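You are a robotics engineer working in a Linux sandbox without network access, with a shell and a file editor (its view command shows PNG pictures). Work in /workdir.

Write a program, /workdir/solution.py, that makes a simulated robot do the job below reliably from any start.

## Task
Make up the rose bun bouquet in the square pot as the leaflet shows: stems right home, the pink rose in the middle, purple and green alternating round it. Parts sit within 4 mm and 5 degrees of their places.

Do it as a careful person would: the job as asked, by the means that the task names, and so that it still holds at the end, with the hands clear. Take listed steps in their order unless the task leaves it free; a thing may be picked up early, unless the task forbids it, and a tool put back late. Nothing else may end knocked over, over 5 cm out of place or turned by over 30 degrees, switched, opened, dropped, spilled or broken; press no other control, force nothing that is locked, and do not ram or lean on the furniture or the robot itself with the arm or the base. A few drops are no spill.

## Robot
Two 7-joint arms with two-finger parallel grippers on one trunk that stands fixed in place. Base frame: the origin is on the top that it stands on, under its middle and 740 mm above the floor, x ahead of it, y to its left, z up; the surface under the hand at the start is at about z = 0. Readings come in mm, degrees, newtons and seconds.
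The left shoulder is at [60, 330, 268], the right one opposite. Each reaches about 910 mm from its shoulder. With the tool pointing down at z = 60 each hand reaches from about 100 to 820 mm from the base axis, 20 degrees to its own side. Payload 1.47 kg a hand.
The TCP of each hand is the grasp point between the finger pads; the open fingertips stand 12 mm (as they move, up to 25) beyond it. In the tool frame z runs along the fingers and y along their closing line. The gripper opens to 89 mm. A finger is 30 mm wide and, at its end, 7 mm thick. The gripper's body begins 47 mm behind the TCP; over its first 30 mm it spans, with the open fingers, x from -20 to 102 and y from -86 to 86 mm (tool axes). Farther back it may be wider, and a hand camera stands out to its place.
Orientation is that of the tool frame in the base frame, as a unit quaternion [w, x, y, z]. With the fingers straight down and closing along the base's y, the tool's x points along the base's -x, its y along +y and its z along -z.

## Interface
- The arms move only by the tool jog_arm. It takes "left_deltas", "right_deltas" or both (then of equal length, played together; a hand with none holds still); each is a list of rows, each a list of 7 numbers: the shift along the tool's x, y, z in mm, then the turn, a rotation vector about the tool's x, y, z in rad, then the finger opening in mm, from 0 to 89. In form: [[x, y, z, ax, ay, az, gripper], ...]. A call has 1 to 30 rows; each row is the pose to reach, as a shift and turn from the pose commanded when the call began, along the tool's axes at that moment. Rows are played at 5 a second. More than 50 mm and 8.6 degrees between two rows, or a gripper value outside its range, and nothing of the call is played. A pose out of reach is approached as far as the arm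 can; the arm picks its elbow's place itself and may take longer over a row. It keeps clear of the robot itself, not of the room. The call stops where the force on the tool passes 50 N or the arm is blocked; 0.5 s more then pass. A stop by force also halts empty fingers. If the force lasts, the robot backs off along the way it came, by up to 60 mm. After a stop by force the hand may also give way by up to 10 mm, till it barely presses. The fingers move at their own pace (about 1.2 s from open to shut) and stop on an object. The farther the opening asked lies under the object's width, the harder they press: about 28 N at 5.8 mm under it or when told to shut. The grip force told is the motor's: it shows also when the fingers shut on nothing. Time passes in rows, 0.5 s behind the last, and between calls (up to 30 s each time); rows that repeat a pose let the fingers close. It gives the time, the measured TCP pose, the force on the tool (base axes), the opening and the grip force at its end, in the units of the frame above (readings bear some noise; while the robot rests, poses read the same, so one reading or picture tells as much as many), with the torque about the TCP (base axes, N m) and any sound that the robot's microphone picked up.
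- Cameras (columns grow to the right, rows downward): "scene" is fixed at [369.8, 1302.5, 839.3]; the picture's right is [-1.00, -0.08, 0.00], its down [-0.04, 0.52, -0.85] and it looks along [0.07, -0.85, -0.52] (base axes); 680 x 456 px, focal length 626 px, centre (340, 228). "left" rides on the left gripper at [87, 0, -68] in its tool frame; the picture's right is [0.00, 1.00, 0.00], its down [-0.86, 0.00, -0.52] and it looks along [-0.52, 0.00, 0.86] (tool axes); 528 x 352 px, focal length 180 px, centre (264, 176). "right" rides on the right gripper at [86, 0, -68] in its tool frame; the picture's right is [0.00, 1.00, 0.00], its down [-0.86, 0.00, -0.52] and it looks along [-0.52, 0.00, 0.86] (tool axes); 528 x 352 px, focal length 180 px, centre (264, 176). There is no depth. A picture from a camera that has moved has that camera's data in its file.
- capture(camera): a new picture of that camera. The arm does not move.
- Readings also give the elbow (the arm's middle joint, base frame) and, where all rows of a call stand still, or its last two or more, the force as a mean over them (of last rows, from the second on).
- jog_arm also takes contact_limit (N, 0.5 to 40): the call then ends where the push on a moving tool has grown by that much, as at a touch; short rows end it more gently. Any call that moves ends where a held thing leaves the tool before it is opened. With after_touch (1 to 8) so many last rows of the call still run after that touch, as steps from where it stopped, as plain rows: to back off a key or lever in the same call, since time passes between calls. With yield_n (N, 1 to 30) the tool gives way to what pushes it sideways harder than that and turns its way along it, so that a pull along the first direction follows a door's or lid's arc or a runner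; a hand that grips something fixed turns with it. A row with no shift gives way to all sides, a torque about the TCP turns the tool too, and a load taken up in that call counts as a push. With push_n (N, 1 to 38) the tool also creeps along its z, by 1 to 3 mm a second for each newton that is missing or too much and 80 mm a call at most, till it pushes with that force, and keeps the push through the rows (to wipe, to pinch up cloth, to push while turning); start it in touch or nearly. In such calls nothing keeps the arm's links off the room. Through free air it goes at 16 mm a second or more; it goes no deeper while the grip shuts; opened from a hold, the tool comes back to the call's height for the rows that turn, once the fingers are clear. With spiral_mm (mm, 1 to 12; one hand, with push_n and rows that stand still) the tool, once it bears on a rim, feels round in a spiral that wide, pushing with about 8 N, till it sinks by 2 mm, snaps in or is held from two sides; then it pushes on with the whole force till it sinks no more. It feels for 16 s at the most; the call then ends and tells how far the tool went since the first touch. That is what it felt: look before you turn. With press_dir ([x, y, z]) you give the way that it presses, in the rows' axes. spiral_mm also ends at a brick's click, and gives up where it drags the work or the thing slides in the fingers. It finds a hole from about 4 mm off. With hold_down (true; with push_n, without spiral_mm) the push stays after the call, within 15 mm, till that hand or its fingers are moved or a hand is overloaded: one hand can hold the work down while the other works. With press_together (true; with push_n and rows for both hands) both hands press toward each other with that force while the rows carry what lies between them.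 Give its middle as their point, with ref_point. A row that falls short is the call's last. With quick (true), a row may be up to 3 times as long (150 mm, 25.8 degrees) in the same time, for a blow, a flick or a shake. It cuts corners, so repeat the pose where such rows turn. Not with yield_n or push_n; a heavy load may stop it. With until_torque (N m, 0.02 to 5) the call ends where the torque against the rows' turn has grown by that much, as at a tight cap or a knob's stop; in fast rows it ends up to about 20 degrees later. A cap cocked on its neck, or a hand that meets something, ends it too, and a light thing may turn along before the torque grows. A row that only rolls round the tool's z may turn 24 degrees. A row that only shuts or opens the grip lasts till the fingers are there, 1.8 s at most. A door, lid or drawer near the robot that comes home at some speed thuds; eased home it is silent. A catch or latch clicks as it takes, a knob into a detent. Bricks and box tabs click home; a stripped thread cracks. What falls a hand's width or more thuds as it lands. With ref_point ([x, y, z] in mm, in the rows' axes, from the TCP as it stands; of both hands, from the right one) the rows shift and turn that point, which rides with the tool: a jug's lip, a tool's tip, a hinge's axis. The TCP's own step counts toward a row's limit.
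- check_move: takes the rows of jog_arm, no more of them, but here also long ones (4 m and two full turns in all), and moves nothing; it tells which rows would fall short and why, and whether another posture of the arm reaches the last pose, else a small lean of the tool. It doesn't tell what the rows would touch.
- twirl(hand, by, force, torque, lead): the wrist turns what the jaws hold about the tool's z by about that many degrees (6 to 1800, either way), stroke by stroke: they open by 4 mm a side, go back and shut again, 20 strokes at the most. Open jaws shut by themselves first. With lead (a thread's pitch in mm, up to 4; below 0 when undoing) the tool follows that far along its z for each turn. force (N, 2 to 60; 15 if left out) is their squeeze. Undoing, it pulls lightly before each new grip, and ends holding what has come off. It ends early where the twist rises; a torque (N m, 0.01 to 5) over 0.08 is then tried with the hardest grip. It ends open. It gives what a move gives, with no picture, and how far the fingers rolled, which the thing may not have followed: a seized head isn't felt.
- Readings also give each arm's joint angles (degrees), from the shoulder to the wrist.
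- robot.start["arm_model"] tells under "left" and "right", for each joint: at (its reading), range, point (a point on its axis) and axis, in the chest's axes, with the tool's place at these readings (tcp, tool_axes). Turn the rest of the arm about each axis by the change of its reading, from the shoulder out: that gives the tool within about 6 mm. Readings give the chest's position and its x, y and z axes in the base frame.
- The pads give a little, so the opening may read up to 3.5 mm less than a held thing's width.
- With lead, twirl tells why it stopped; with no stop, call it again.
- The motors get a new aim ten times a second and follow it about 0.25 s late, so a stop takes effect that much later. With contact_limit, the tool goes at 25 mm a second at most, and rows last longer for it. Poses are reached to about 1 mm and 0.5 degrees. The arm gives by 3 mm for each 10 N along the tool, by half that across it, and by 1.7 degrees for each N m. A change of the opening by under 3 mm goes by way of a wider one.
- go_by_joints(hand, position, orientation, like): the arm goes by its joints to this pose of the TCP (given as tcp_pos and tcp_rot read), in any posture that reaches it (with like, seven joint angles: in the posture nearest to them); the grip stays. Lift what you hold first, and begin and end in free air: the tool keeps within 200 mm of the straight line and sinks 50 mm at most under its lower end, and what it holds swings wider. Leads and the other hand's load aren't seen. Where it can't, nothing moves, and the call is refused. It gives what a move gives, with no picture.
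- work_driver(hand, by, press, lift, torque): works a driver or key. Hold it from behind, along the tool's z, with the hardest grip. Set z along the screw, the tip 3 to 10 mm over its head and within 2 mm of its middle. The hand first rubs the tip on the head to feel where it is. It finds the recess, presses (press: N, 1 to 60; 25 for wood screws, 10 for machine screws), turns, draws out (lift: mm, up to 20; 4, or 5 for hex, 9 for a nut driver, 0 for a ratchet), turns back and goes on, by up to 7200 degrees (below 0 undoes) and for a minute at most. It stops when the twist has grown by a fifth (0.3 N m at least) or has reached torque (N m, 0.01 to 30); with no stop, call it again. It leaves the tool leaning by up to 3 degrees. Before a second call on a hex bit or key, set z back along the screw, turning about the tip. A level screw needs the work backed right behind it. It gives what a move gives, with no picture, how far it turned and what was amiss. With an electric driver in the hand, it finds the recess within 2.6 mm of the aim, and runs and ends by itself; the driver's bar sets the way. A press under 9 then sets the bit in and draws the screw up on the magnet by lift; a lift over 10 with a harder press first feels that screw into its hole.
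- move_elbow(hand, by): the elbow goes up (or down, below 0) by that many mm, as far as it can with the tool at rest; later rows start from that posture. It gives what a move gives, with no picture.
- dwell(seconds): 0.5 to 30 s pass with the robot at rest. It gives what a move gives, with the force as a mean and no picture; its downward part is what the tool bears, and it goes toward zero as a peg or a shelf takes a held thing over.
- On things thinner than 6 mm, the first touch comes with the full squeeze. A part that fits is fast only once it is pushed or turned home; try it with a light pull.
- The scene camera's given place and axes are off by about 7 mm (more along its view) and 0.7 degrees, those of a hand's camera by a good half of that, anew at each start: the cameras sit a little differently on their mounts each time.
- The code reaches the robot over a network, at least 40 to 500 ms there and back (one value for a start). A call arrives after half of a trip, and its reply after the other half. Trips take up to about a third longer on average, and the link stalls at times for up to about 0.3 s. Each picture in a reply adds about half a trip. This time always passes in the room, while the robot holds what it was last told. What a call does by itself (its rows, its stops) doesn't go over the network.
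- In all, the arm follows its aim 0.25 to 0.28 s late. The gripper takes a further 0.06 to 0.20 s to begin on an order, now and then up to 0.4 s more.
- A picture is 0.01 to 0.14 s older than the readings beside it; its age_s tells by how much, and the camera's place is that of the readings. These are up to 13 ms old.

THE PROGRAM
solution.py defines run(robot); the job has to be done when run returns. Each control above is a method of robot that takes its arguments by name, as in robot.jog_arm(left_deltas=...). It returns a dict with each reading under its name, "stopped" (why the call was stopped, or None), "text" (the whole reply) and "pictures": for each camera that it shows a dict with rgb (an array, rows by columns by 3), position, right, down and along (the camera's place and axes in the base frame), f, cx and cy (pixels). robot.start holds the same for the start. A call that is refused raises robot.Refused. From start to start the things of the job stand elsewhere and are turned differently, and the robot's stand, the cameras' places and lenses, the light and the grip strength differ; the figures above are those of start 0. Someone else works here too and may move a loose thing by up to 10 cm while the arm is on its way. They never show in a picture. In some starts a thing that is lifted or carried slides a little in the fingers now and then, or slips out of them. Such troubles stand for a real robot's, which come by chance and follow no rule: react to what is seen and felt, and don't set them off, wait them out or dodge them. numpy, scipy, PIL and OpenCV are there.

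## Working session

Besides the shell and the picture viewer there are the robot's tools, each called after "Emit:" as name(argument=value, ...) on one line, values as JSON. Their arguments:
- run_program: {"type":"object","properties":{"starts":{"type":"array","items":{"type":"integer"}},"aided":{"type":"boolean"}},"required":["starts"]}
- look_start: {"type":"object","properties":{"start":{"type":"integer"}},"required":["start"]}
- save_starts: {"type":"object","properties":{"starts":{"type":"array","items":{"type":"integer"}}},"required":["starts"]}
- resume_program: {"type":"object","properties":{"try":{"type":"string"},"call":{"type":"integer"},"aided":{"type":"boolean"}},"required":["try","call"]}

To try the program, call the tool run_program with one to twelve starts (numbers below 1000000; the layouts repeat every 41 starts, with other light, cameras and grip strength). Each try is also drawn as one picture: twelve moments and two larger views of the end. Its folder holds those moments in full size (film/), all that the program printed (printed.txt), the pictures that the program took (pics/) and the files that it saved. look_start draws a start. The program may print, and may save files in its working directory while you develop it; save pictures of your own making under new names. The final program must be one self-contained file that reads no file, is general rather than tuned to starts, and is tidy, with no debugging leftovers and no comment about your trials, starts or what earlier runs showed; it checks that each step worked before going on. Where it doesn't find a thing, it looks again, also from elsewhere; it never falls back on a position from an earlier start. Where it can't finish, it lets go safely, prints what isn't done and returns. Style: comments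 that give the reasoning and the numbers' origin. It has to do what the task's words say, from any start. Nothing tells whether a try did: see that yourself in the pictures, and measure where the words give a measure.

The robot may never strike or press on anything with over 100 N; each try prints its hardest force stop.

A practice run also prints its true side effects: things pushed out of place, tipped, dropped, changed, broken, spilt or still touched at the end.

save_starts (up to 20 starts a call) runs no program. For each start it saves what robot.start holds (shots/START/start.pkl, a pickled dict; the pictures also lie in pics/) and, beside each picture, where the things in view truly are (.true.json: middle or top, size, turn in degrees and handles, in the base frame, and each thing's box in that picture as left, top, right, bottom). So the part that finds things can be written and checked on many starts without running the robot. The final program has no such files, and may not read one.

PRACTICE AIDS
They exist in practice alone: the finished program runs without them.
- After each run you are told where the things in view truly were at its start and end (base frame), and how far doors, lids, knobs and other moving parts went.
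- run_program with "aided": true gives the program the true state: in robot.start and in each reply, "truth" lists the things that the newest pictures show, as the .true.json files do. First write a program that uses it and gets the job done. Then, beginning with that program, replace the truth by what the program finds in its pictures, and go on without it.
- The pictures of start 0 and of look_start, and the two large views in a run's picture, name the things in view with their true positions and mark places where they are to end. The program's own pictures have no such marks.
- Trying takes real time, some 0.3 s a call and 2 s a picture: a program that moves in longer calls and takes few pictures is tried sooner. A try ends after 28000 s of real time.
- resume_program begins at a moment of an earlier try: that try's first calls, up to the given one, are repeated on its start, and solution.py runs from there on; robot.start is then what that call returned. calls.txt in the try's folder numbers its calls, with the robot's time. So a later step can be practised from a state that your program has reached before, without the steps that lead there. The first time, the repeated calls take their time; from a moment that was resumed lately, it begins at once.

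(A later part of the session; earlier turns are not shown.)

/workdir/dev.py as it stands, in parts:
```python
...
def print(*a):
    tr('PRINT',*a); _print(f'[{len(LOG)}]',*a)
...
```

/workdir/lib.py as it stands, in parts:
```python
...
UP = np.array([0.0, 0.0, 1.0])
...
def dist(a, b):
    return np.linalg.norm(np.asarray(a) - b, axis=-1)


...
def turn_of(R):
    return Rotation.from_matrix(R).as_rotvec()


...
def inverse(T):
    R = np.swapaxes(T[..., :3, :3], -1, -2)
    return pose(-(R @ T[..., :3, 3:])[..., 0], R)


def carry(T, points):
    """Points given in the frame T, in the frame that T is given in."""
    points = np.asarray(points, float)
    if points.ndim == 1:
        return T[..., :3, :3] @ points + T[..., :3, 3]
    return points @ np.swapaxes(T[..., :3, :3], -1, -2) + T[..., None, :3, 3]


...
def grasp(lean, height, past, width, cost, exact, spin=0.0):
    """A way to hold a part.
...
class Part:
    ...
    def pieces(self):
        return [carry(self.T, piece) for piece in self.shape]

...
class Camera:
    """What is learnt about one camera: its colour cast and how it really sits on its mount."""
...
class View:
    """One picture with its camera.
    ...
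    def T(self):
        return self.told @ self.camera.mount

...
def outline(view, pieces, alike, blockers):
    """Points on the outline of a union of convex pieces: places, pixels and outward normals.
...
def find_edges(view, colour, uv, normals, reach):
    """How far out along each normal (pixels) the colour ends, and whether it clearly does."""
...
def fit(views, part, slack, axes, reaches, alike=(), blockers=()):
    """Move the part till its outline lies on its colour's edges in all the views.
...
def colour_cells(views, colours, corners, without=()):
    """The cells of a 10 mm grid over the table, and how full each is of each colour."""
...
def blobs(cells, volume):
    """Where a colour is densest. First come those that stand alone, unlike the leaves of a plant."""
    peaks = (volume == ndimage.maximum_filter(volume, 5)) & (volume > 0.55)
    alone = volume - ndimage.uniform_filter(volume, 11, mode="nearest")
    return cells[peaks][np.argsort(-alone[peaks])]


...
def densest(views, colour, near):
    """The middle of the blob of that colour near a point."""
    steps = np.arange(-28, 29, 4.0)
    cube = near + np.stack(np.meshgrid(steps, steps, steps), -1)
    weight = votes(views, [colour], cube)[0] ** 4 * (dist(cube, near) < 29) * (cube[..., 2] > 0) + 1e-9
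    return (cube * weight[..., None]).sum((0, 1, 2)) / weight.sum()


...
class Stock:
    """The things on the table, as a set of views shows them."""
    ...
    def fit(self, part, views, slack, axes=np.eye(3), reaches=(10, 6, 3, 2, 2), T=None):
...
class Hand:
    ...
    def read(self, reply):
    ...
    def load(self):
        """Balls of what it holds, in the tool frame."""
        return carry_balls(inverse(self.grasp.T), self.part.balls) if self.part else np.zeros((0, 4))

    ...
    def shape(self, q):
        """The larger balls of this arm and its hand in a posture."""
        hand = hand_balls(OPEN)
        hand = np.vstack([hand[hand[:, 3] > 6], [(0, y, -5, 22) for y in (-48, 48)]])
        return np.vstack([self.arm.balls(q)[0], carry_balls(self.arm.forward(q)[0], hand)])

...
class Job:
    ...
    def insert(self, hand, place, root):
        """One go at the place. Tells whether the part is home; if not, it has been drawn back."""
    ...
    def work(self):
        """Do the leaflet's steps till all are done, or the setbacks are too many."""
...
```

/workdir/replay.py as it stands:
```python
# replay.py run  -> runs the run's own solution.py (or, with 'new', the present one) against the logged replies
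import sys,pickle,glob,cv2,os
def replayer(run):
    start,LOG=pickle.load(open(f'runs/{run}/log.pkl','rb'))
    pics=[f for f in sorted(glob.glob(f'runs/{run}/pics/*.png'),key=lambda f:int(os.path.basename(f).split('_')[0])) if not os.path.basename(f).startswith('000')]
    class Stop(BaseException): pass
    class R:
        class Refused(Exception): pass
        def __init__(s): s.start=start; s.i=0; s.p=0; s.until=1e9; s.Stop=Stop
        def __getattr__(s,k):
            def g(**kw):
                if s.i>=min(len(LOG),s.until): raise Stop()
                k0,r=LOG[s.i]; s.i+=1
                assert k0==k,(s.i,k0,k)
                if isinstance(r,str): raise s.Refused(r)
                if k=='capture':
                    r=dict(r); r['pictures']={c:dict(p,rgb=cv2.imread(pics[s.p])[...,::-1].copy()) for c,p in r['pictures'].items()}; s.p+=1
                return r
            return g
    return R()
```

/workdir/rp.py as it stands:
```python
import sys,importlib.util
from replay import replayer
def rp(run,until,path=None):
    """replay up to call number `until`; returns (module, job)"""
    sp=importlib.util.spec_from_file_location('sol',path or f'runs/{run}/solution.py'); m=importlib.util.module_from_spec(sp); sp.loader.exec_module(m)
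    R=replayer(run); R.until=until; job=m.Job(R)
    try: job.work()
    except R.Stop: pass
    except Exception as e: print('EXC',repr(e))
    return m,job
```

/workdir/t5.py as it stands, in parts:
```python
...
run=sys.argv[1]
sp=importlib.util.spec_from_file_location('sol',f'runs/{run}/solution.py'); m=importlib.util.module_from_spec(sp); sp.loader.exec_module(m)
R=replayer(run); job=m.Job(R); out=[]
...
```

View /workdir/v/a.png

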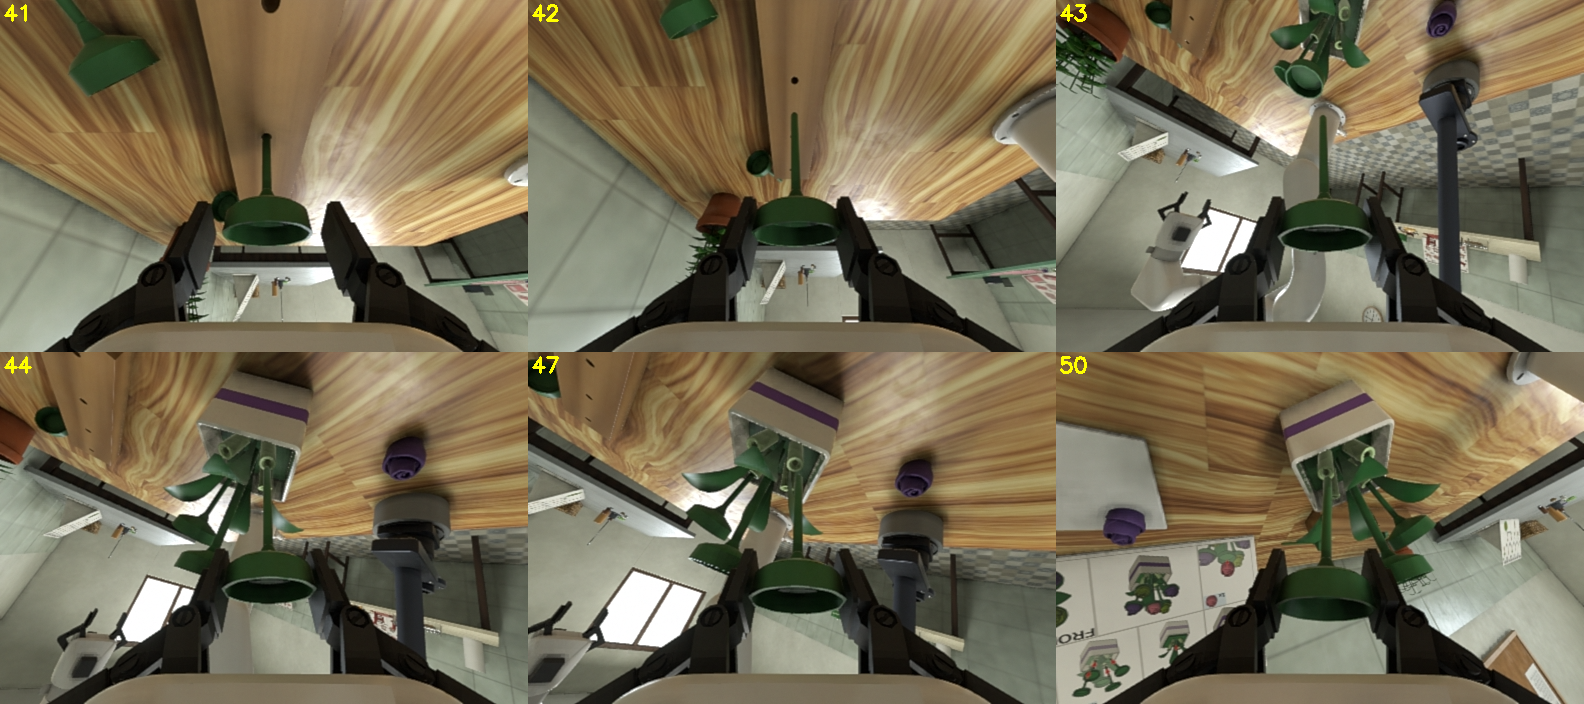

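```bash
cd /workdir && cat > inhand.py <<'E'
import pickle,numpy as np,sys
from scipy.spatial.transform import Rotation as R
np.set_printoptions(suppress=True,precision=1)
s,L=pickle.load(open(f'/workdir/runs/{sys.argv[1]}/log.pkl','rb'))
L=[(k,r) for k,r in L if not isinstance(r,str)]
h=sys.argv[2]
for a in sys.argv[3:]:
  a,b=map(int,a.split('-'))
  for i in range(a-1,b):
    k,r=L[i]
    if k!='capture': last=r
    elif 'last' not in globals(): continue
    w,x,y,z=last[h+'_tcp_rot']; M=R.from_quat([x,y,z,w]).as_matrix(); p=np.array(last[h+'_tcp_pos'])
    t=[(t['name'][:6],(t['centre']-p)@M,t['tilt'],t['yaw']) for t in r.get('truth') or [] if ('rose' in t['name'] or 'cupped' in t['name']) and np.linalg.norm(t['centre']-p)<75]
    if k=='capture': print(i+1,k,t)
    else: print(i+1,k[:5],r['time'],r[h+'_tcp_pos'],r[h+'_ft_force'],r[h+'_width'],r[h+'_finger_force'],r['stopped'] and r['stopped'][:50] or '',t)
  print()
E
python3 inhand.py 013_start26 right 115-160 379-386 504-511 778-790
```

```text
115 jog_a 193.7 [453.3, 260.0, 126.9] [-0.4, -1.0, 0.1] 70.8 0.0  [('cupped', array([21.2, -0.8, 57.2]), 1, -91.0)]
116 capture [('cupped', array([21.2, -0.8, 57.2]), 1, -91.0)]
117 jog_a 195.6 [453.5, 259.8, 126.8] [0.2, 0.0, 0.8] 51.9 28.1  [('cupped', array([21. , -0.7, 57.2]), 1, -91.0)]
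118 jog_a 197.8 [453.9, 261.2, 217.1] [-0.4, 0.3, 0.0] 51.9 28.1  [('cupped', array([21.5, -0.1, 57.3]), 1, -91.0)]
119 capture [('cupped', array([21.5, -0.1, 57.3]), 1, -91.0)]
120 go_by 200.4 [258.6, -26.5, 392.2] [0.3, -0.3, -0.1] 51.7 27.4  [('cupped', array([21.3, -0.7, 53.1]), 23, -43.0)]
121 capture [('cupped', array([21.3, -0.7, 53.1]), 23, -43.0)]
122 go_by 201.8 [257.9, -24.0, 270.0] [0.2, 0.0, 0.2] 51.7 27.8  [('cupped', array([21.4, -0.7, 53.7]), 22, -43.0)]
123 jog_a 205.1 [260.0, 3.2, 206.9] [-0.2, -0.3, -0.1] 51.7 27.9  [('cupped', array([20.8, -0.1, 53.7]), 22, -43.0)]
124 capture [('cupped', array([20.8, -0.1, 53.7]), 22, -43.0)]
125 jog_a 206.1 [259.7, 4.3, 201.8] [0.3, 0.3, 0.0] 51.7 27.6  [('cupped', array([20.6, -0.5, 53.7]), 22, -43.0)]
126 jog_a 207.5 [260.9, 6.6, 195.5] [-0.2, -0.4, 0.4] 51.7 27.9 stopped in row 4 (right hand): the force on the to [('cupped', array([21. , -0. , 54.1]), 22, -43.0)]
127 jog_a 224.5 [259.4, 6.8, 192.8] [2.8, -1.0, 7.9] 51.7 28.0  [('cupped', array([21. ,  2. , 51.5]), 20, -44.0)]
128 jog_a 227.2 [255.3, -21.2, 264.8] [-0.6, 0.3, -0.2] 51.7 27.6  [('cupped', array([20.1,  2.5, 51.4]), 19, -43.0)]
129 go_by 228.6 [293.2, -53.5, 279.6] [0.2, -1.0, -0.6] 51.7 28.0  [('cupped', array([20. ,  2.1, 51.8]), 20, -33.0)]
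130 go_by 230.8 [156.8, 23.2, 237.0] [0.2, -0.3, -0.5] 51.7 28.2  [('cupped', array([20.8,  2.5, 51.1]), 48, -10.0)]
131 capture [('cupped', array([20.8,  2.5, 51.1]), 48, -10.0)]
132 go_by 233.1 [278.1, 11.1, 269.0] [0.1, -1.7, 0.3] 51.7 27.8  [('cupped', array([18.2,  1.4, 49.4]), 8, -19.0)]
133 capture [('cupped', array([18.2,  1.4, 49.4]), 8, -19.0)]
134 go_by 235.9 [257.4, -21.8, 270.8] [-1.0, 0.8, 0.0] 51.7 28.1  [('cupped', array([16.8,  1.7, 48.9]), 22, -33.0)]
135 jog_a 239.3 [259.7, 3.4, 208.1] [0.4, -0.3, -0.1] 51.7 27.6  [('cupped', array([17.5,  1.7, 48.9]), 22, -33.0)]
136 capture [('cupped', array([17.5,  1.7, 48.9]), 22, -33.0)]
137 jog_a 240.2 [260.5, 8.4, 197.0] [-0.3, 0.4, 0.0] 51.7 27.1  [('cupped', array([17.3,  1.8, 48.9]), 22, -34.0)]
138 jog_a 241.6 [260.8, 9.7, 190.6] [-0.6, -1.4, -0.1] 51.7 28.2 stopped in row 4 (right hand): the force on the to [('cupped', array([17.1,  1.7, 49.8]), 22, -34.0)]
139 jog_a 258.8 [261.1, 11.1, 188.4] [-2.1, -3.7, 6.1] 51.7 27.5  [('cupped', array([17.3,  2.2, 46.6]), 21, -34.0)]
140 jog_a 261.1 [256.9, -20.4, 262.2] [-0.7, 0.1, 0.1] 51.7 27.9  [('cupped', array([16.9,  2.5, 46.7]), 22, -34.0)]
141 go_by 263.5 [218.0, -33.3, 221.0] [0.4, 0.0, -0.4] 51.7 27.6  [('cupped', array([17. ,  2.5, 47.2]), 39, 9.0)]
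142 capture [('cupped', array([17. ,  2.5, 47.2]), 39, 9.0)]
143 go_by 266.6 [254.0, -62.9, 278.9] [-0.6, -0.4, -0.1] 51.7 28.4  [('cupped', array([17.2,  2.4, 46.9]), 21, 88.0)]
144 go_by 268.4 [304.7, 133.7, 265.8] [0.4, -0.7, -0.3] 51.7 28.2  [('cupped', array([17.4,  3.1, 46.5]), 22, 115.0)]
145 capture [('cupped', array([16.6,  2.7, 46.8]), 22, 115.0)]
146 go_by 269.9 [386.9, 98.5, 356.1] [-0.4, 0.9, -0.1] 51.7 28.2  [('cupped', array([16.7,  2.8, 46.9]), 27, 134.0)]
147 go_by 272.2 [248.8, -18.4, 265.4] [0.0, -0.4, 0.1] 51.2 28.0  [('cupped', array([16.5,  2.1, 45.1]), 22, -157.0)]
148 jog_a 275.6 [251.4, 6.9, 202.9] [0.4, -0.2, -0.2] 51.2 28.0  [('cupped', array([16.9,  1.9, 44.3]), 22, -157.0)]
149 capture [('cupped', array([16.9,  1.9, 44.3]), 22, -157.0)]
150 jog_a 276.5 [252.5, 10.8, 192.2] [-0.1, 0.5, 0.0] 51.2 28.1  [('cupped', array([16.6,  1.5, 44.4]), 21, -156.0)]
151 jog_a 277.9 [252.5, 13.1, 186.1] [0.5, -0.5, -0.2] 51.2 27.7 stopped in row 4 (right hand): the force on the to [('cupped', array([17.2,  2.5, 44.3]), 21, -156.0)]
152 jog_a 297.3 [252.6, 32.3, 153.7] [-1.6, -2.1, 5.8] 51.5 28.2  [('cupped', array([18.7,  3.7, 41.2]), 23, -156.0)]
153 jog_a 299.9 [249.1, -16.1, 258.9] [0.3, -0.1, -0.1] 51.5 27.7  [('cupped', array([18.4,  3.9, 41.3]), 22, -155.0)]
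154 jog_a 300.8 [249.3, -16.4, 259.3] [0.5, -0.1, -0.5] 51.5 28.2  [('cupped', array([18.7,  4.1, 41.7]), 22, -155.0)]
155 go_by 302.7 [396.9, -30.2, 277.2] [-0.8, -0.9, 0.3] 51.5 28.4  [('cupped', array([18.6,  3.8, 42. ]), 54, 148.0)]
156 go_by 304.7 [523.5, -161.5, 281.6] [-0.5, -0.6, -0.9] 51.5 27.7  [('cupped', array([14.6,  1.1, 36.7]), 80, 84.0)]
157 go_by 306.8 [447.1, -402.0, 213.7] [0.6, -0.6, -0.4] 51.1 27.1  [('cupped', array([ 8.8,  0.2, 33.9]), 73, -86.0)]
158 go_by 308.3 [206.4, -480.5, 120.4] [-0.4, 0.4, -0.3] 51.1 27.2  [('cupped', array([ 9.1,  0.2, 33.4]), 74, -118.0)]
159 capture [('cupped', array([ 9.1,  0.2, 33.4]), 74, -118.0)]
160 jog_a 314.0 [202.1, -488.0, 25.6] [0.2, -0.2, 1.5] 51.8 27.2  [('cupped', array([ 9.7,  0.3, 34.2]), 76, -119.0)]

379 capture []
380 jog_a 684.9 [438.6, -299.5, 51.1] [-0.6, 0.7, 0.1] 65.0 0.1  [('green ', array([ 1.6,  1.8, 22.1]), 0, 117.0)]
381 capture [('green ', array([ 1.6,  1.8, 22.1]), 0, 117.0)]
382 jog_a 686.4 [438.4, -299.6, 50.9] [0.6, -0.8, -0.3] 48.2 12.3  [('green ', array([ 1.6, -0.3, 21.9]), 0, 116.0)]
383 jog_a 688.6 [438.5, -299.1, 141.4] [-0.7, 0.3, -0.8] 48.2 0.1  [('green ', array([ 1.2, -0.1, 27.4]), 2, 116.0)]
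384 capture [('green ', array([ 1.2,  2.1, 49.4]), 6, 115.0)]
385 jog_a 689.8 [438.5, -299.1, 141.1] [-0.4, -0.3, 0.9] 42.7 0.1 stopped in row 2 (right hand): the held thing left []
386 jog_a 691.3 [438.5, -299.1, 141.2] [-0.1, -0.4, 1.2] 42.7 0.0  []

504 capture []
505 jog_a 904.2 [427.9, -295.4, 51.0] [0.1, -0.1, 0.7] 64.8 0.0  [('green ', array([ 1.6, -4. , 22. ]), 0, 114.0)]
506 capture [('green ', array([ 1.6, -4. , 22. ]), 0, 114.0)]
507 jog_a 905.7 [427.9, -295.5, 51.2] [-0.9, 0.2, -0.4] 46.7 9.1  [('green ', array([ 1.9,  0.1, 22.2]), 0, 115.0)]
508 jog_a 907.9 [428.2, -294.5, 141.3] [0.4, 0.6, -0.2] 46.7 9.7  [('green ', array([ 1.7,  0.3, 22.3]), 0, 115.0)]
509 capture [('green ', array([ 1.7,  0.3, 22.3]), 0, 115.0)]
510 go_by 909.7 [391.9, -82.1, 231.8] [-7.9, 11.6, 5.8] 42.8 0.1 stopped (right hand): the held thing left the tool []
511 jog_a 910.7 [397.1, -95.6, 226.6] [-0.7, -0.2, 0.1] 42.8 0.1  []

778 go_by 1408.5 [443.9, 161.6, 115.6] [-0.4, -1.1, -0.2] 88.7 0.0  []
779 go_by 1409.9 [502.9, 125.4, 132.9] [0.1, 0.2, -0.2] 88.7 0.0  []
780 capture []
781 jog_a 1412.3 [503.1, 124.9, 133.4] [0.2, -0.2, -0.7] 64.5 0.1  []
782 go_by 1413.6 [541.8, 132.2, 146.5] [1.2, 0.6, 0.0] 64.5 0.0  []
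783 go_by 1414.8 [565.0, 114.8, 116.3] [-0.5, -0.3, 0.0] 64.5 0.0  []
784 capture []
785 jog_a 1418.2 [565.8, 97.7, 49.5] [0.2, -0.5, -1.4] 64.5 0.0  [('green ', array([-1.2,  5.8, 27.1]), 77, 102.0)]
786 capture [('green ', array([-1.2,  5.8, 27.1]), 77, 102.0)]
787 jog_a 1419.7 [565.8, 97.8, 49.9] [-0.7, 0.2, 0.0] 44.8 4.4  [('green ', array([-1.1,  1.8, 27.5]), 77, 100.0)]
788 jog_a 1420.8 [567.1, 99.0, 63.3] [0.2, 0.2, 0.5] 42.6 0.1 stopped in row 3 (right hand): the held thing left [('green ', array([-2.4,  6.2, 41. ]), 76, 97.0)]
789 jog_a 1421.7 [566.6, 98.5, 61.9] [-0.4, 0.8, 0.9] 42.6 0.1  [('green ', array([-3.5,  4.6, 39.3]), 74, 98.0)]
790 jog_a 1423.1 [566.5, 98.5, 61.7] [0.0, -0.1, 0.0] 42.6 0.0  [('green ', array([-3.4,  4.5, 39.1]), 74, 98.0)]
```

```bash
cd /workdir && cat > /tmp/a.py <<'E'
import pickle,numpy as np,sys
from scipy.spatial.transform import Rotation as R
np.set_printoptions(suppress=True,precision=2)
s,L=pickle.load(open(f'/workdir/runs/{sys.argv[1]}/log.pkl','rb'))
L=[(k,r) for k,r in L if not isinstance(r,str)]
last=s
for i,(k,r) in enumerate(L[:int(sys.argv[2])]):
    if k!='capture': last=r; continue
    h=list(r['pictures'])[0]; p=r['pictures'][h]
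    w,x,y,z=last[h+'_tcp_rot']; M=R.from_quat([x,y,z,w]).as_matrix(); t=np.array(last[h+'_tcp_pos'])
    A=np.column_stack([p['right'],p['down'],p['along']])
    C=np.array([[0, 1, 0], [-0.856, 0, -0.517],[-0.517, 0, 0.856]]).T
    if i>int(sys.argv[3]): print(i+1,h,L[i-1][0][:3],'base',p['position']-t-M@[86.5,0,-67.5],'rot',np.degrees(R.from_matrix(M.T@A@C.T).as_rotvec()),[k for k in r if 'tcp' in k])
E
python3 /tmp/a.py 013_start26 165 85; grep -v '  pic' runs/013*/trace.txt | grep ' H ' | cut -c1-150
```

```text
89 left jog base [-0.83  2.43 -0.06] rot [-0.08 -0.06  0.12] []
92 left go_ base [-0.15  1.98 -0.01] rot [ 0.02 -0.12 -0.04] []
95 left jog base [-0.4   2.34  0.09] rot [ 0.07  0.03 -0.02] []
102 left go_ base [-0.32  2.28 -0.27] rot [ 0.02 -0.1  -0.08] []
104 left go_ base [-0.52  2.23  0.04] rot [-0.01 -0.01 -0.05] []
108 right go_ base [-0.15 -0.13 -0.25] rot [ 0.07 -0.05 -0.04] []
110 right go_ base [-0.14 -0.09 -0.43] rot [ 0.02  0.03 -0.02] []
114 right go_ base [-0.05  0.31 -0.13] rot [-0.07 -0.07 -0.06] []
116 right jog base [-0.23  0.31 -0.63] rot [-0.04 -0.04 -0.03] []
119 right jog base [-0.07 -0.09 -0.33] rot [-0.1  -0.04 -0.01] []
121 right go_ base [ 0.08 -0.08 -0.37] rot [-0.01 -0.03  0.  ] []
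124 right jog base [-0.18  0.13 -0.42] rot [ 0.06 -0.1   0.07] []
131 right go_ base [-0.43  0.26 -0.41] rot [ 0.03 -0.09 -0.02] []
133 right go_ base [ 0.3   0.09 -0.42] rot [ 0.05 -0.05 -0.06] []
136 right jog base [-0.02  0.01 -0.47] rot [-0.08 -0.07  0.03] []
142 right go_ base [-0.07  0.13 -0.13] rot [ 0.03 -0.07 -0.06] []
145 right go_ base [-0.3   0.52 -0.14] rot [0.04 0.03 0.03] []
149 right jog base [-0.08  0.08 -0.57] rot [-0.08 -0.03  0.04] []
159 right go_ base [ 0.07  0.2  -0.4 ] rot [ 0.02 -0.04 -0.16] []
[62]     fit holder 1 H 0.93/336 moved [ 0.4 -0.3  0.3] 0.1 err [-0.4  0.4  0.6] tilt 0.1/0
[64]     fit holder 1 H 0.95/336 moved [-0.   0.1 -0.3] 0.1 err [-0.2  0.3  0.7] tilt 0.3/0
[67]     fit holder 1 H 0.90/333 moved [ 0.1 -0.2  0.5] 0.0 err [-0.7 -0.2  1.1] tilt 0.2/0
[89]     fit stem 1 H 0.98/166 moved [0.5 0.7 0.5] 0.9 err [-0.5  0.6 -0.5] tilt 2.5/2
[92]     fit stem 1 H 0.89/167 moved [-0.9 -0.6 -0.2] 0.5 err [-0.9 -0.9 -0.4] tilt 22.2/22
[95]     fit stem 1 H 0.95/147 moved [-0.4 -0.4  0.1] 0.7 err [-2.1 -1.9 -0.2] tilt 22.8/22
[119]     fit stem 1 H 0.92/161 moved [-0.1  1.7 -1.1] 0.7 err [-0.5  1.7 -1.4] tilt 0.5/1
[121]     fit stem 1 H 0.96/162 moved [ 0.7 -2.1  2.9] 1.8 err [-3.3  2.4 -1.1] tilt 23.3/23
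[124]     fit stem 1 H 0.97/138 moved [-0.3  0.4 -0. ] 0.5 err [-3.1  3.3 -0.7] tilt 22.9/22
[136]     fit stem 1 H 0.94/124 moved [-1.  -1.9  5.1] 3.3 err [-4.7  3.2 -1.1] tilt 22.2/22
[149]     fit stem 1 H 0.93/135 moved [-0.7 -1.3  4.2] 0.9 err [ 5.3  3.6 -1. ] tilt 23.4/22
[159]     fit stem 1 H 0.72/174 moved [ 4.9  8.8 -1.9] 1.9 err [-2.9 -3.4 -8.3] tilt 76.8/74
[229]     fit stem 1 H 1.00/164 moved [ 0.1 -0.4  0. ] 0.1 err [-0.8 -0.2 -0.4] tilt 77.3/78
[232]     fit stem 1 H 0.98/164 moved [ 0.1  0.1 -0.1] 0.2 err [-0.1 -0.1  0.2] tilt 22.5/22
[235]     fit stem 1 H 0.99/144 moved [ 0.6  0.5 -0.1] 0.5 err [ 0.7  0.7 -0.5] tilt 22.8/22
[262]     fit stem 1 H 1.00/149 moved [-0.2 -0.3  0. ] 0.3 err [-0.4  0.1 -1.1] tilt 77.7/78
[265]     fit stem 1 H 1.00/149 moved [-0.3 -0.  -0.5] 0.2 err [-0.3  0.2 -0.5] tilt 22.6/23
[268]     fit stem 1 H 0.99/119 moved [ 0.5 -0.   0.8] 0.2 err [ 0.1 -0.1 -0.1] tilt 22.7/22
[292]     fit stem 1 H 0.93/223 moved [ 0.4 -0.1  0.6] 0.7 err [-0.6 -0.4  0.3] tilt 78.1/78
[294]     fit stem 1 H 0.96/223 moved [-0. -0.  0.] 0.2 err [-0.2 -0.1  0.6] tilt 77.6/77
[311]     fit stem 1 H 0.98/182 moved [ 0.2  0.3 -0.1] 0.3 err [-0.2 -0.3 -0.4] tilt 77.6/78
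[313]     fit stem 1 H 0.95/178 moved [ 0.1  0.2 -0.1] 0.3 err [-0.4  0.1 -0.6] tilt 22.7/22
[316]     fit stem 1 H 0.93/99 moved [0.2 0.2 0. ] 0.3 err [ 0.4 -0.2 -0. ] tilt 22.5/22
[339]     fit green rose 1 H 0.91/103 moved [0.9 0.1 1.1] 0.3 err [0.3 0.4 2.1] tilt 0.4/0
[342]     fit green rose 1 H 0.94/101 moved [-0.3 -0.7 -1.9] 0.2 err [-0.2  1.3  0.4] tilt 22.3/24
[345]     fit green rose 1 H 0.95/100 moved [-0.3 -0.6 -1. ] 0.4 err [-0.5  1.1  0.7] tilt 23.1/26
[384]     fit green rose 1 H 0.97/99 moved [ 0.3  0.9 -5.3] 0.2 err [-2.4  1.1 22. ] tilt 0.2/6
[509]     fit green rose 1 H 0.84/96 moved [ 0.7 -1.8  2. ] 0.8 err [-0.6 -0.7  1.8] tilt 0.8/0
```

```bash
cd /workdir && cat > /tmp/b.py <<'E'
import sys; sys.path.insert(0,'/workdir')
from rp import *
import numpy as np, pickle
m,job=rp('013_start26',125)
h=job.room.hands[1]
np.set_printoptions(suppress=True,precision=2)
for hh in job.room.hands: print(hh.name,hh.camera.mount[:3,3],np.degrees(m.turn_of(hh.camera.mount[:3,:3])),hh.camera.offset)
P=m.inverse(h.grasp.T)
for z in (0,57.5,108): print(z,m.carry(P,m.UP*z))
print(h.T[:3,:3])
E
python3 /tmp/b.py 2>&1 | tail -12; python3 inhand.py 013_start26 left 86-98
```

```text
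left [-1.9  -0.96 -1.87] [-0.22 -0.1  -0.26] [ 0.22 -2.29 -0.17]
right [-1.75  2.01  0.44] [-0.18 -0.47  0.07] [-0.36 -0.19  0.25]
0 [ 39.63  -0.2  110.14]
57.5 [17.99 -0.03 56.87]
108 [-1.02  0.12 10.09]
[[ 0.67 -0.7  -0.24]
 [-0.47 -0.65  0.6 ]
 [-0.58 -0.29 -0.77]]
87 jog_a 143.4 [445.2, 176.9, 126.0] [-0.6, -0.6, 0.2] 54.0 28.0  [('cupped', array([21.2,  0.2, 56.6]), 2, -91.0)]
88 jog_a 145.6 [439.8, 177.5, 215.1] [-0.2, -1.0, 0.5] 54.0 27.6  [('cupped', array([20.7,  0.3, 56.9]), 3, -91.0)]
89 capture [('cupped', array([20.7,  0.3, 56.9]), 2, -91.0)]
90 go_by 148.7 [398.8, 195.6, 302.1] [0.9, 0.0, 0.2] 54.0 28.1  [('cupped', array([21.1,  0.6, 56.7]), 29, 21.0)]
91 go_by 150.4 [279.5, 194.2, 390.8] [-0.6, -0.5, -0.5] 54.0 28.3  [('cupped', array([20.8,  0.6, 57.1]), 22, 72.0)]
92 capture [('cupped', array([20.8,  0.6, 57.1]), 22, 72.0)]
93 go_by 151.9 [279.7, 195.2, 270.3] [-0.2, -0.2, 0.2] 54.0 28.2  [('cupped', array([21. ,  0.7, 57. ]), 22, 83.0)]
94 jog_a 155.3 [277.0, 170.6, 208.5] [0.3, -1.2, -0.9] 54.0 27.7  [('cupped', array([21.3,  0.2, 56.7]), 22, 83.0)]
95 capture [('cupped', array([21.3,  0.2, 56.7]), 22, 83.0)]
96 jog_a 156.2 [277.4, 167.1, 203.2] [0.0, -0.2, -0.1] 54.0 27.7  [('cupped', array([21.8,  0.7, 57.4]), 22, 82.0)]
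97 jog_a 159.6 [276.9, 156.3, 173.8] [-0.4, -0.2, -0.4] 54.0 28.4 stopped in row 13 (left hand): the force on the to [('cupped', array([20.9,  0.7, 57.5]), 23, 83.0)]
98 jog_a 162.1 [277.8, 152.8, 167.3] [-1.0, 2.9, 9.6] 54.0 28.3  [('cupped', array([20.1, -0.3, 57.2]), 22, 83.0)]
```

```bash
cd /workdir && cat > hfit.py <<'E'
# collect all in-hand fits of a run, for offline study
import sys,pickle,importlib.util,numpy as np
from replay import replayer
run=sys.argv[1]
sp=importlib.util.spec_from_file_location('sol',f'runs/{run}/solution.py'); m=importlib.util.module_from_spec(sp); sp.loader.exec_module(m)
R=replayer(run); R.until=int(sys.argv[2]); out=[]
f=m.Stock.fit
def g(self,part,views,slack,*a,**k):
    r=f(self,part,views,slack,*a,**k)
    if slack is m.IN_FINGERS:
        v=views[0]; out.append(dict(name=part.name,colour=part.colour,pic=v.picture,mount=v.camera.mount,cast=v.camera.cast,offset=v.camera.offset,width=v.width,T0=k['T'],T=r.T,truth=R.truth,i=R.i))
    return r
m.Stock.fit=g
class W:
    def __init__(s): s.start=R.start; s.Refused=R.Refused
    def __getattr__(s,k):
        def h(**kw):
            r=getattr(R,k)(**kw); R.truth=r.get('truth'); return r
        return h
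try: m.Job(W()).work()
except R.Stop: pass
pickle.dump(out,open(f'v/h_{run}.pkl','wb')); print(len(out))
E
python3 hfit.py 013_start26 515 2>&1 | tail -1; cat > hfit2.py <<'E'
import sys,pickle
exec(open('lib.py').read()); np.set_printoptions(suppress=True,precision=1)
for run in sys.argv[1:]:
  for d in pickle.load(open(f'v/h_{run}.pkl','rb')):
    cam=Camera.__new__(Camera); cam.mount,cam.cast,cam.offset=d['mount'],d['cast'],d['offset']
    cls={'stem':Stem,'holder':Holder}.get(d['name'],Rose); mid={'stem':57.5,'holder':81.7}.get(d['name'],20.8)
    ts=[t for t in d['truth'] if {'holder':'holder','stem':'cupped'}.get(d['name'],'rose') in t['name']]
    tc=min((np.array(t['centre']) for t in ts),key=lambda c:dist(c,carry(d['T'],UP*mid)))
    v=View(d['pic'],cam); Rt=v.tool[:3,:3]; s=f"{d['i']} {d['name'][:6]} prior {(carry(d['T0'],UP*mid)-tc)@Rt} old {(carry(d['T'],UP*mid)-tc)@Rt}"
    for slack in ((3,.7,3,.05,.15,.05),(8,.7,8,.05,.3,.05)):
        if cls is Rose: slack=np.minimum(slack,(9,9,9,.03,.03,.03))
        r=fit([v],cls(d['T0'],d['colour']),slack,Rt,(10,6,3,2,2)); s+=f" | {(carry(r.T,UP*mid)-tc)@Rt} {r.share:.2f}/{r.seen}"
    print(s)
E
python3 hfit2.py 013_start26
```

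```text
28
62 holder prior [-0.9 -0.4 -0.3] old [-0.5 -0.3 -0.6] | [-0.5 -0.3 -0.7] 0.90/376 | [-0.5 -0.3 -0.7] 0.89/376
64 holder prior [-0.3  0.  -1. ] old [-0.4  0.  -0.7] | [-0.3  0.  -0.8] 0.93/380 | [-0.3  0.  -0.8] 0.93/380
67 holder prior [-0.5  0.6 -0.6] old [-0.3  0.7 -1.1] | [-0.3  0.7 -1.2] 0.89/378 | [-0.3  0.7 -1.2] 0.89/378
89 stem prior [0.8 0.1 0.7] old [0.2 0.8 0.4] | [0.3 0.8 0.4] 0.95/202 | [0.2 0.8 0.5] 0.95/202
92 stem prior [-0.3  0.2  0.4] old [-0.7  0.2  1.1] | [-0.4  0.3  0.9] 0.83/198 | [-0.7  0.3  1.2] 0.82/198
95 stem prior [-1.   0.1  1.5] old [-2.   0.2  2. ] | [-0.8  0.2  1.1] 0.83/199 | [-0.9  0.2  1.2] 0.82/199
119 stem prior [0.5 0.8 0.2] old [-1.   0.5  2. ] | [-0.5  0.5  1.6] 0.89/200 | [-0.7  0.5  1.7] 0.88/200
121 stem prior [-1.1  0.8  6.3] old [-2.6  1.1  3.2] | [-1.8  1.1  2.6] 0.85/205 | [-0.9  1.1  1.9] 0.87/206
124 stem prior [-2.5  0.3  2.7] old [-3.2  0.3  3.2] | [-2.   0.3  2.3] 0.90/205 | [-1.3  0.3  1.8] 0.89/206
136 stem prior [ 0.3 -1.2  8.1] old [-4.2  0.7  4. ] | [-4.2  0.7  4. ] 0.83/206 | [-3.6  0.7  3.5] 0.81/206
149 stem prior [-2.9 -0.   8.4] old [-4.8  0.6  4.4] | [-2.   0.5  2.4] 0.81/218 | [-0.3  0.4  1.1] 0.81/221
159 stem prior [ 2.4  2.7 15.4] old [-4.9  1.   8. ] | [-3.4  1.   8. ] 0.58/226 | [-0.7  0.9  1.5] 0.86/237
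229 stem prior [-0.6  0.8 -0.2] old [-0.3  0.8  0.2] | [-0.3  0.8  0.1] 0.95/200 | [-0.3  0.8  0.1] 0.95/200
232 stem prior [ 0.1  0.  -0.5] old [-0.   0.  -0.3] | [-0.2  0.  -0.2] 0.93/200 | [-0.2  0.  -0.1] 0.93/200
235 stem prior [ 0.4 -0.   0.3] old [-0.4 -0.   1. ] | [-0.4  0.   1. ] 0.90/199 | [-0.3 -0.   0.9] 0.90/199
262 stem prior [-1.3  0.5  0.4] old [-1.   0.4  0.6] | [-0.7  0.4  0.4] 0.96/184 | [-0.6  0.4  0.4] 0.96/184
265 stem prior [-0.1 -0.2  0.1] old [-0.4 -0.1  0.5] | [ 0.2 -0.2 -0. ] 0.94/185 | [ 0.2 -0.2 -0. ] 0.94/185
268 stem prior [-0.7  0.2  0.9] old [0.1 0.1 0.1] | [ 0.5  0.1 -0.2] 0.76/185 | [ 0.7  0.1 -0.3] 0.76/185
292 stem prior [0.1 0.8 0.6] old [ 0.2  0.7 -0.3] | [ 0.2  0.7 -0.4] 0.94/286 | [ 0.2  0.7 -0.4] 0.93/286
294 stem prior [ 0.1  0.1 -0.6] old [ 0.2  0.1 -0.6] | [ 0.2  0.1 -0.6] 0.89/287 | [ 0.2  0.1 -0.6] 0.89/287
311 stem prior [-0.7 -0.2 -0.3] old [-0.5 -0.   0.1] | [-0.4 -0.  -0. ] 0.92/214 | [-0.4 -0.  -0. ] 0.92/214
313 stem prior [ 0.3 -0.   0.6] old [ 0.4 -0.2  0.7] | [ 0.6 -0.2  0.5] 0.88/214 | [ 0.6 -0.2  0.5] 0.88/214
316 stem prior [-0.1  0.2 -0. ] old [ 0.1  0.4 -0.3] | [-0.3  0.3  0.1] 0.62/214 | [-0.4  0.3  0.2] 0.63/214
339 green  prior [-0.7  0.  -1. ] old [ 0.  -0.5 -2.1] | [ 0.1 -0.6 -2.2] 0.93/103 | [ 0.4 -0.5 -2.5] 0.94/103
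342 green  prior [ 0.6 -0.8 -2.9] old [ 0.5 -1.  -0.8] | [ 0.4 -1.  -0.7] 0.97/101 | [ 0.1 -1.  -0.4] 0.97/100
345 green  prior [ 0.4 -0.8 -2.3] old [ 0.1 -1.  -1.1] | [ 0.2 -1.  -1.2] 0.99/100 | [ 0. -1. -1.] 0.99/100
384 green  prior [ -1.1  -2.4 -27.3] old [ -0.2  -2.6 -22. ] | [ -0.2  -2.6 -22. ] 0.97/99 | [ -1.4  -2.7 -20.7] 1.00/98
509 green  prior [-1.6  0.3  0.2] old [ 0.2  0.9 -1.8] | [ 0.5  1.  -2.2] 0.89/106 | [ 1.7  1.1 -3.8] 0.85/107
```

```bash
cd /workdir && cat > hfit3.py <<'E'
import sys,pickle
exec(open('lib.py').read()); np.set_printoptions(suppress=True,precision=1)
ims=[]
for d in pickle.load(open(f'v/h_{sys.argv[1]}.pkl','rb')):
    if str(d['i']) not in sys.argv[2].split(','): continue
    cam=Camera.__new__(Camera); cam.mount,cam.cast,cam.offset=d['mount'],d['cast'],d['offset']
    cls={'stem':Stem,'holder':Holder}.get(d['name'],Rose)
    v=View(d['pic'],cam); Rt=v.tool[:3,:3]
    r=fit([v],cls(d['T0'],d['colour']),(8,.7,8,.05,.3,.05),Rt,(10,6,3,2,2))
    p,uv,n=outline(v,cls(r.T,d['colour']).pieces(),[],[]); gap,clear=find_edges(v,d['colour'],uv,n,3)
    S=4; x0,y0=204,95; im=cv2.resize((255*(v.rgb[y0:y0+175,x0:x0+124,::-1]/255)**.6).astype(np.uint8),None,fx=S,fy=S,interpolation=cv2.INTER_CUBIC)
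    for a,g,c,nn in zip(uv,gap,clear,n):
        cv2.circle(im,tuple(((a-[x0,y0]+.5)*S).astype(int)),1,(0,0,255),-1)
        if c: cv2.circle(im,tuple(((a+g*nn-[x0,y0]+.5)*S).astype(int)),1,(255,255,0),-1)
    ims.append(im)
cv2.imwrite('v/a.png',np.hstack(ims))
E
python3 hfit3.py 013_start26 124,136,316
```

```text
(no output)
```

View /workdir/v/a.png

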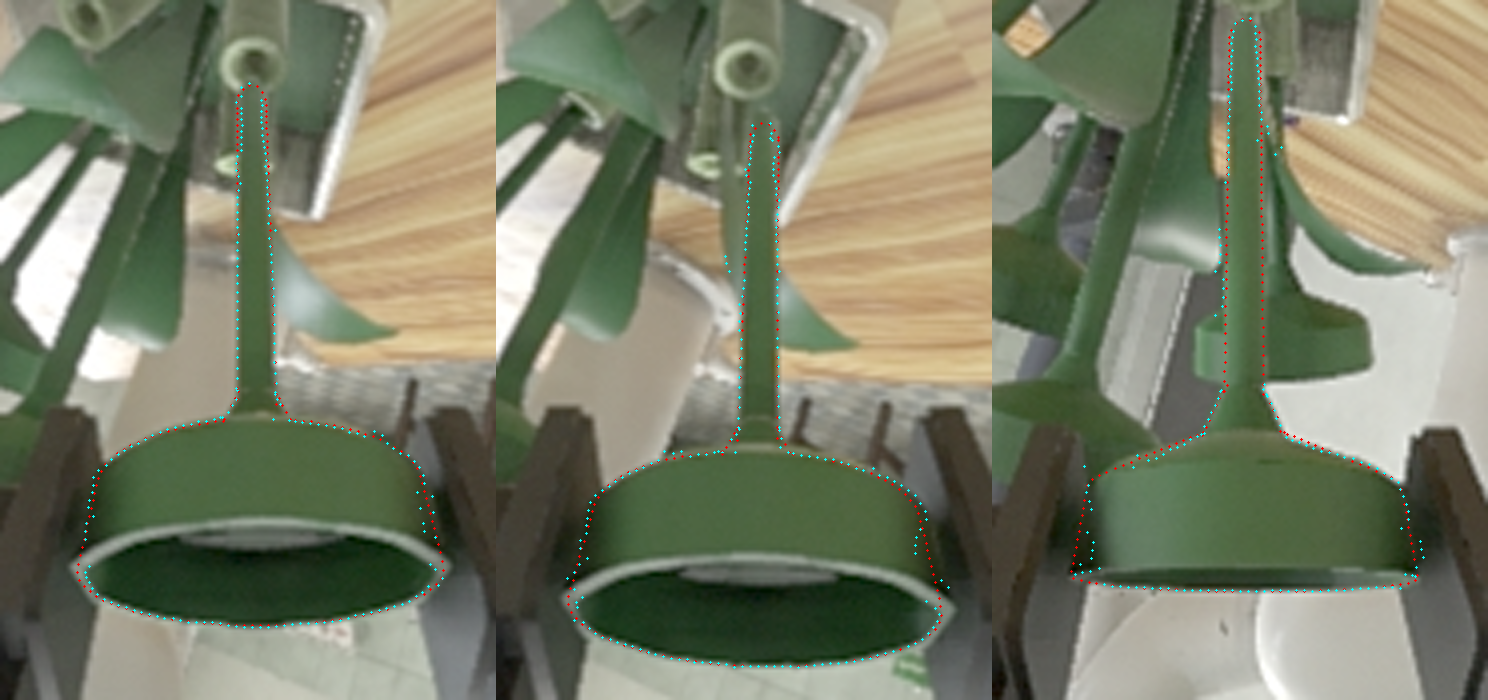

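```bash
cd /workdir && cat > /tmp/b.py <<'E'
import sys; sys.path.insert(0,'/workdir')
from rp import *
import numpy as np, pickle
m,job=rp('013_start26',597)
R=job.room
pickle.dump(([dict(pic=v.picture,mount=v.camera.mount,cast=v.camera.cast,offset=v.camera.offset,width=v.width,body=v.body) for v in R.views],R.corners),open('v/survey_013_596.pkl','wb'))
np.set_printoptions(suppress=True,precision=1)
cells,(g,*r)=m.colour_cells(R.views,m.COLOURS,R.corners)
b=m.blobs(cells,g); print(b[:24])
for p in b[:8]: print(m.densest(R.views,'stem',p))
k=np.argmin(np.abs(cells[:,0,0,2]-200)); i,j=np.unravel_index(m.dist(cells[k],[264,86,200]).argmin(),cells.shape[1:3])
print(np.round(g[k-6:k+3,i,j-5:j+6],2)*100)
E
time python3 /tmp/b.py 2>&1 | tail -45
```

```text
[0] Setback: the green rose does not sit right.
[0] Setback: seen from close by, the right hand cannot take the green rose.
[0] Setback: seen from close by, the right hand cannot take the green rose.
[0] Setback: seen from close by, the right hand cannot take the green rose.
[0] Setback: the green rose has slipped.
[0] Setback: the right hand has lost its load.
[0] Setback: the green rose does not sit right.
[0] Setback: seen from close by, the right hand cannot take the green rose.
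[0] Setback: seen from close by, the right hand cannot take the green rose.
[0] Setback: seen from close by, the right hand cannot take the green rose.
[0] Setback: the right arm was stopped: stopped (right hand): the held thing left the tool; the commanded pose is now the measured one.
[0] Setback: the right hand has lost its load.
[0] Setback: the pot is not to be found.
[[ 268.   84.  210.]
 [ 318.   84.  170.]
 [ 208.   94.  170.]
 [ 648. -546.   30.]
 [ 258.   34.  170.]
 [ 668. -566.   40.]
 [ 658. -546.   30.]
 [ 298.   44.  130.]
 [ 688. -566.   10.]
 [ 618. -296.   90.]
 [ 598. -326.   70.]
 [ 598. -306.   30.]
 [ 608.  634.  190.]
 [ 638.  634.  150.]
 [ 758.  654.   40.]]
[264.1  84.  204.2]
[316.9  83.4 163.7]
[206.   91.3 164.5]
[ 650.6 -546.2   30.4]
[256.3  29.  165.4]
[ 668.3 -564.1   39.8]
[ 657.8 -546.    30. ]
[293.7  45.  127.9]
[[ 56.  54.  52.  55.  56.  55.  53.  48.  46.  44.  51.]
 [ 68.  62.  57.  58.  57.  56.  54.  54.  56.  63.  74.]
 [ 80.  69.  60.  58.  58.  57.  56.  59.  69.  82.  93.]
 [ 84.  69.  56.  55.  60.  61.  61.  65.  79.  92.  98.]
 [ 77.  62.  52.  57.  67.  72.  70.  71.  78.  87.  80.]
 [ 60.  50.  55.  69.  83.  87.  83.  77.  72.  64.  47.]
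 [ 43.  44.  64.  83.  97.  98.  93.  77.  58.  35.  22.]
 [ 36.  50.  72.  90. 100. 100.  87.  60.  31.  13.   8.]
 [ 40.  57.  76.  89.  94.  85.  61.  34.  12.   5.   3.]]
real	3m27.141s
user	4m11.973s
sys	0m2.962s
```

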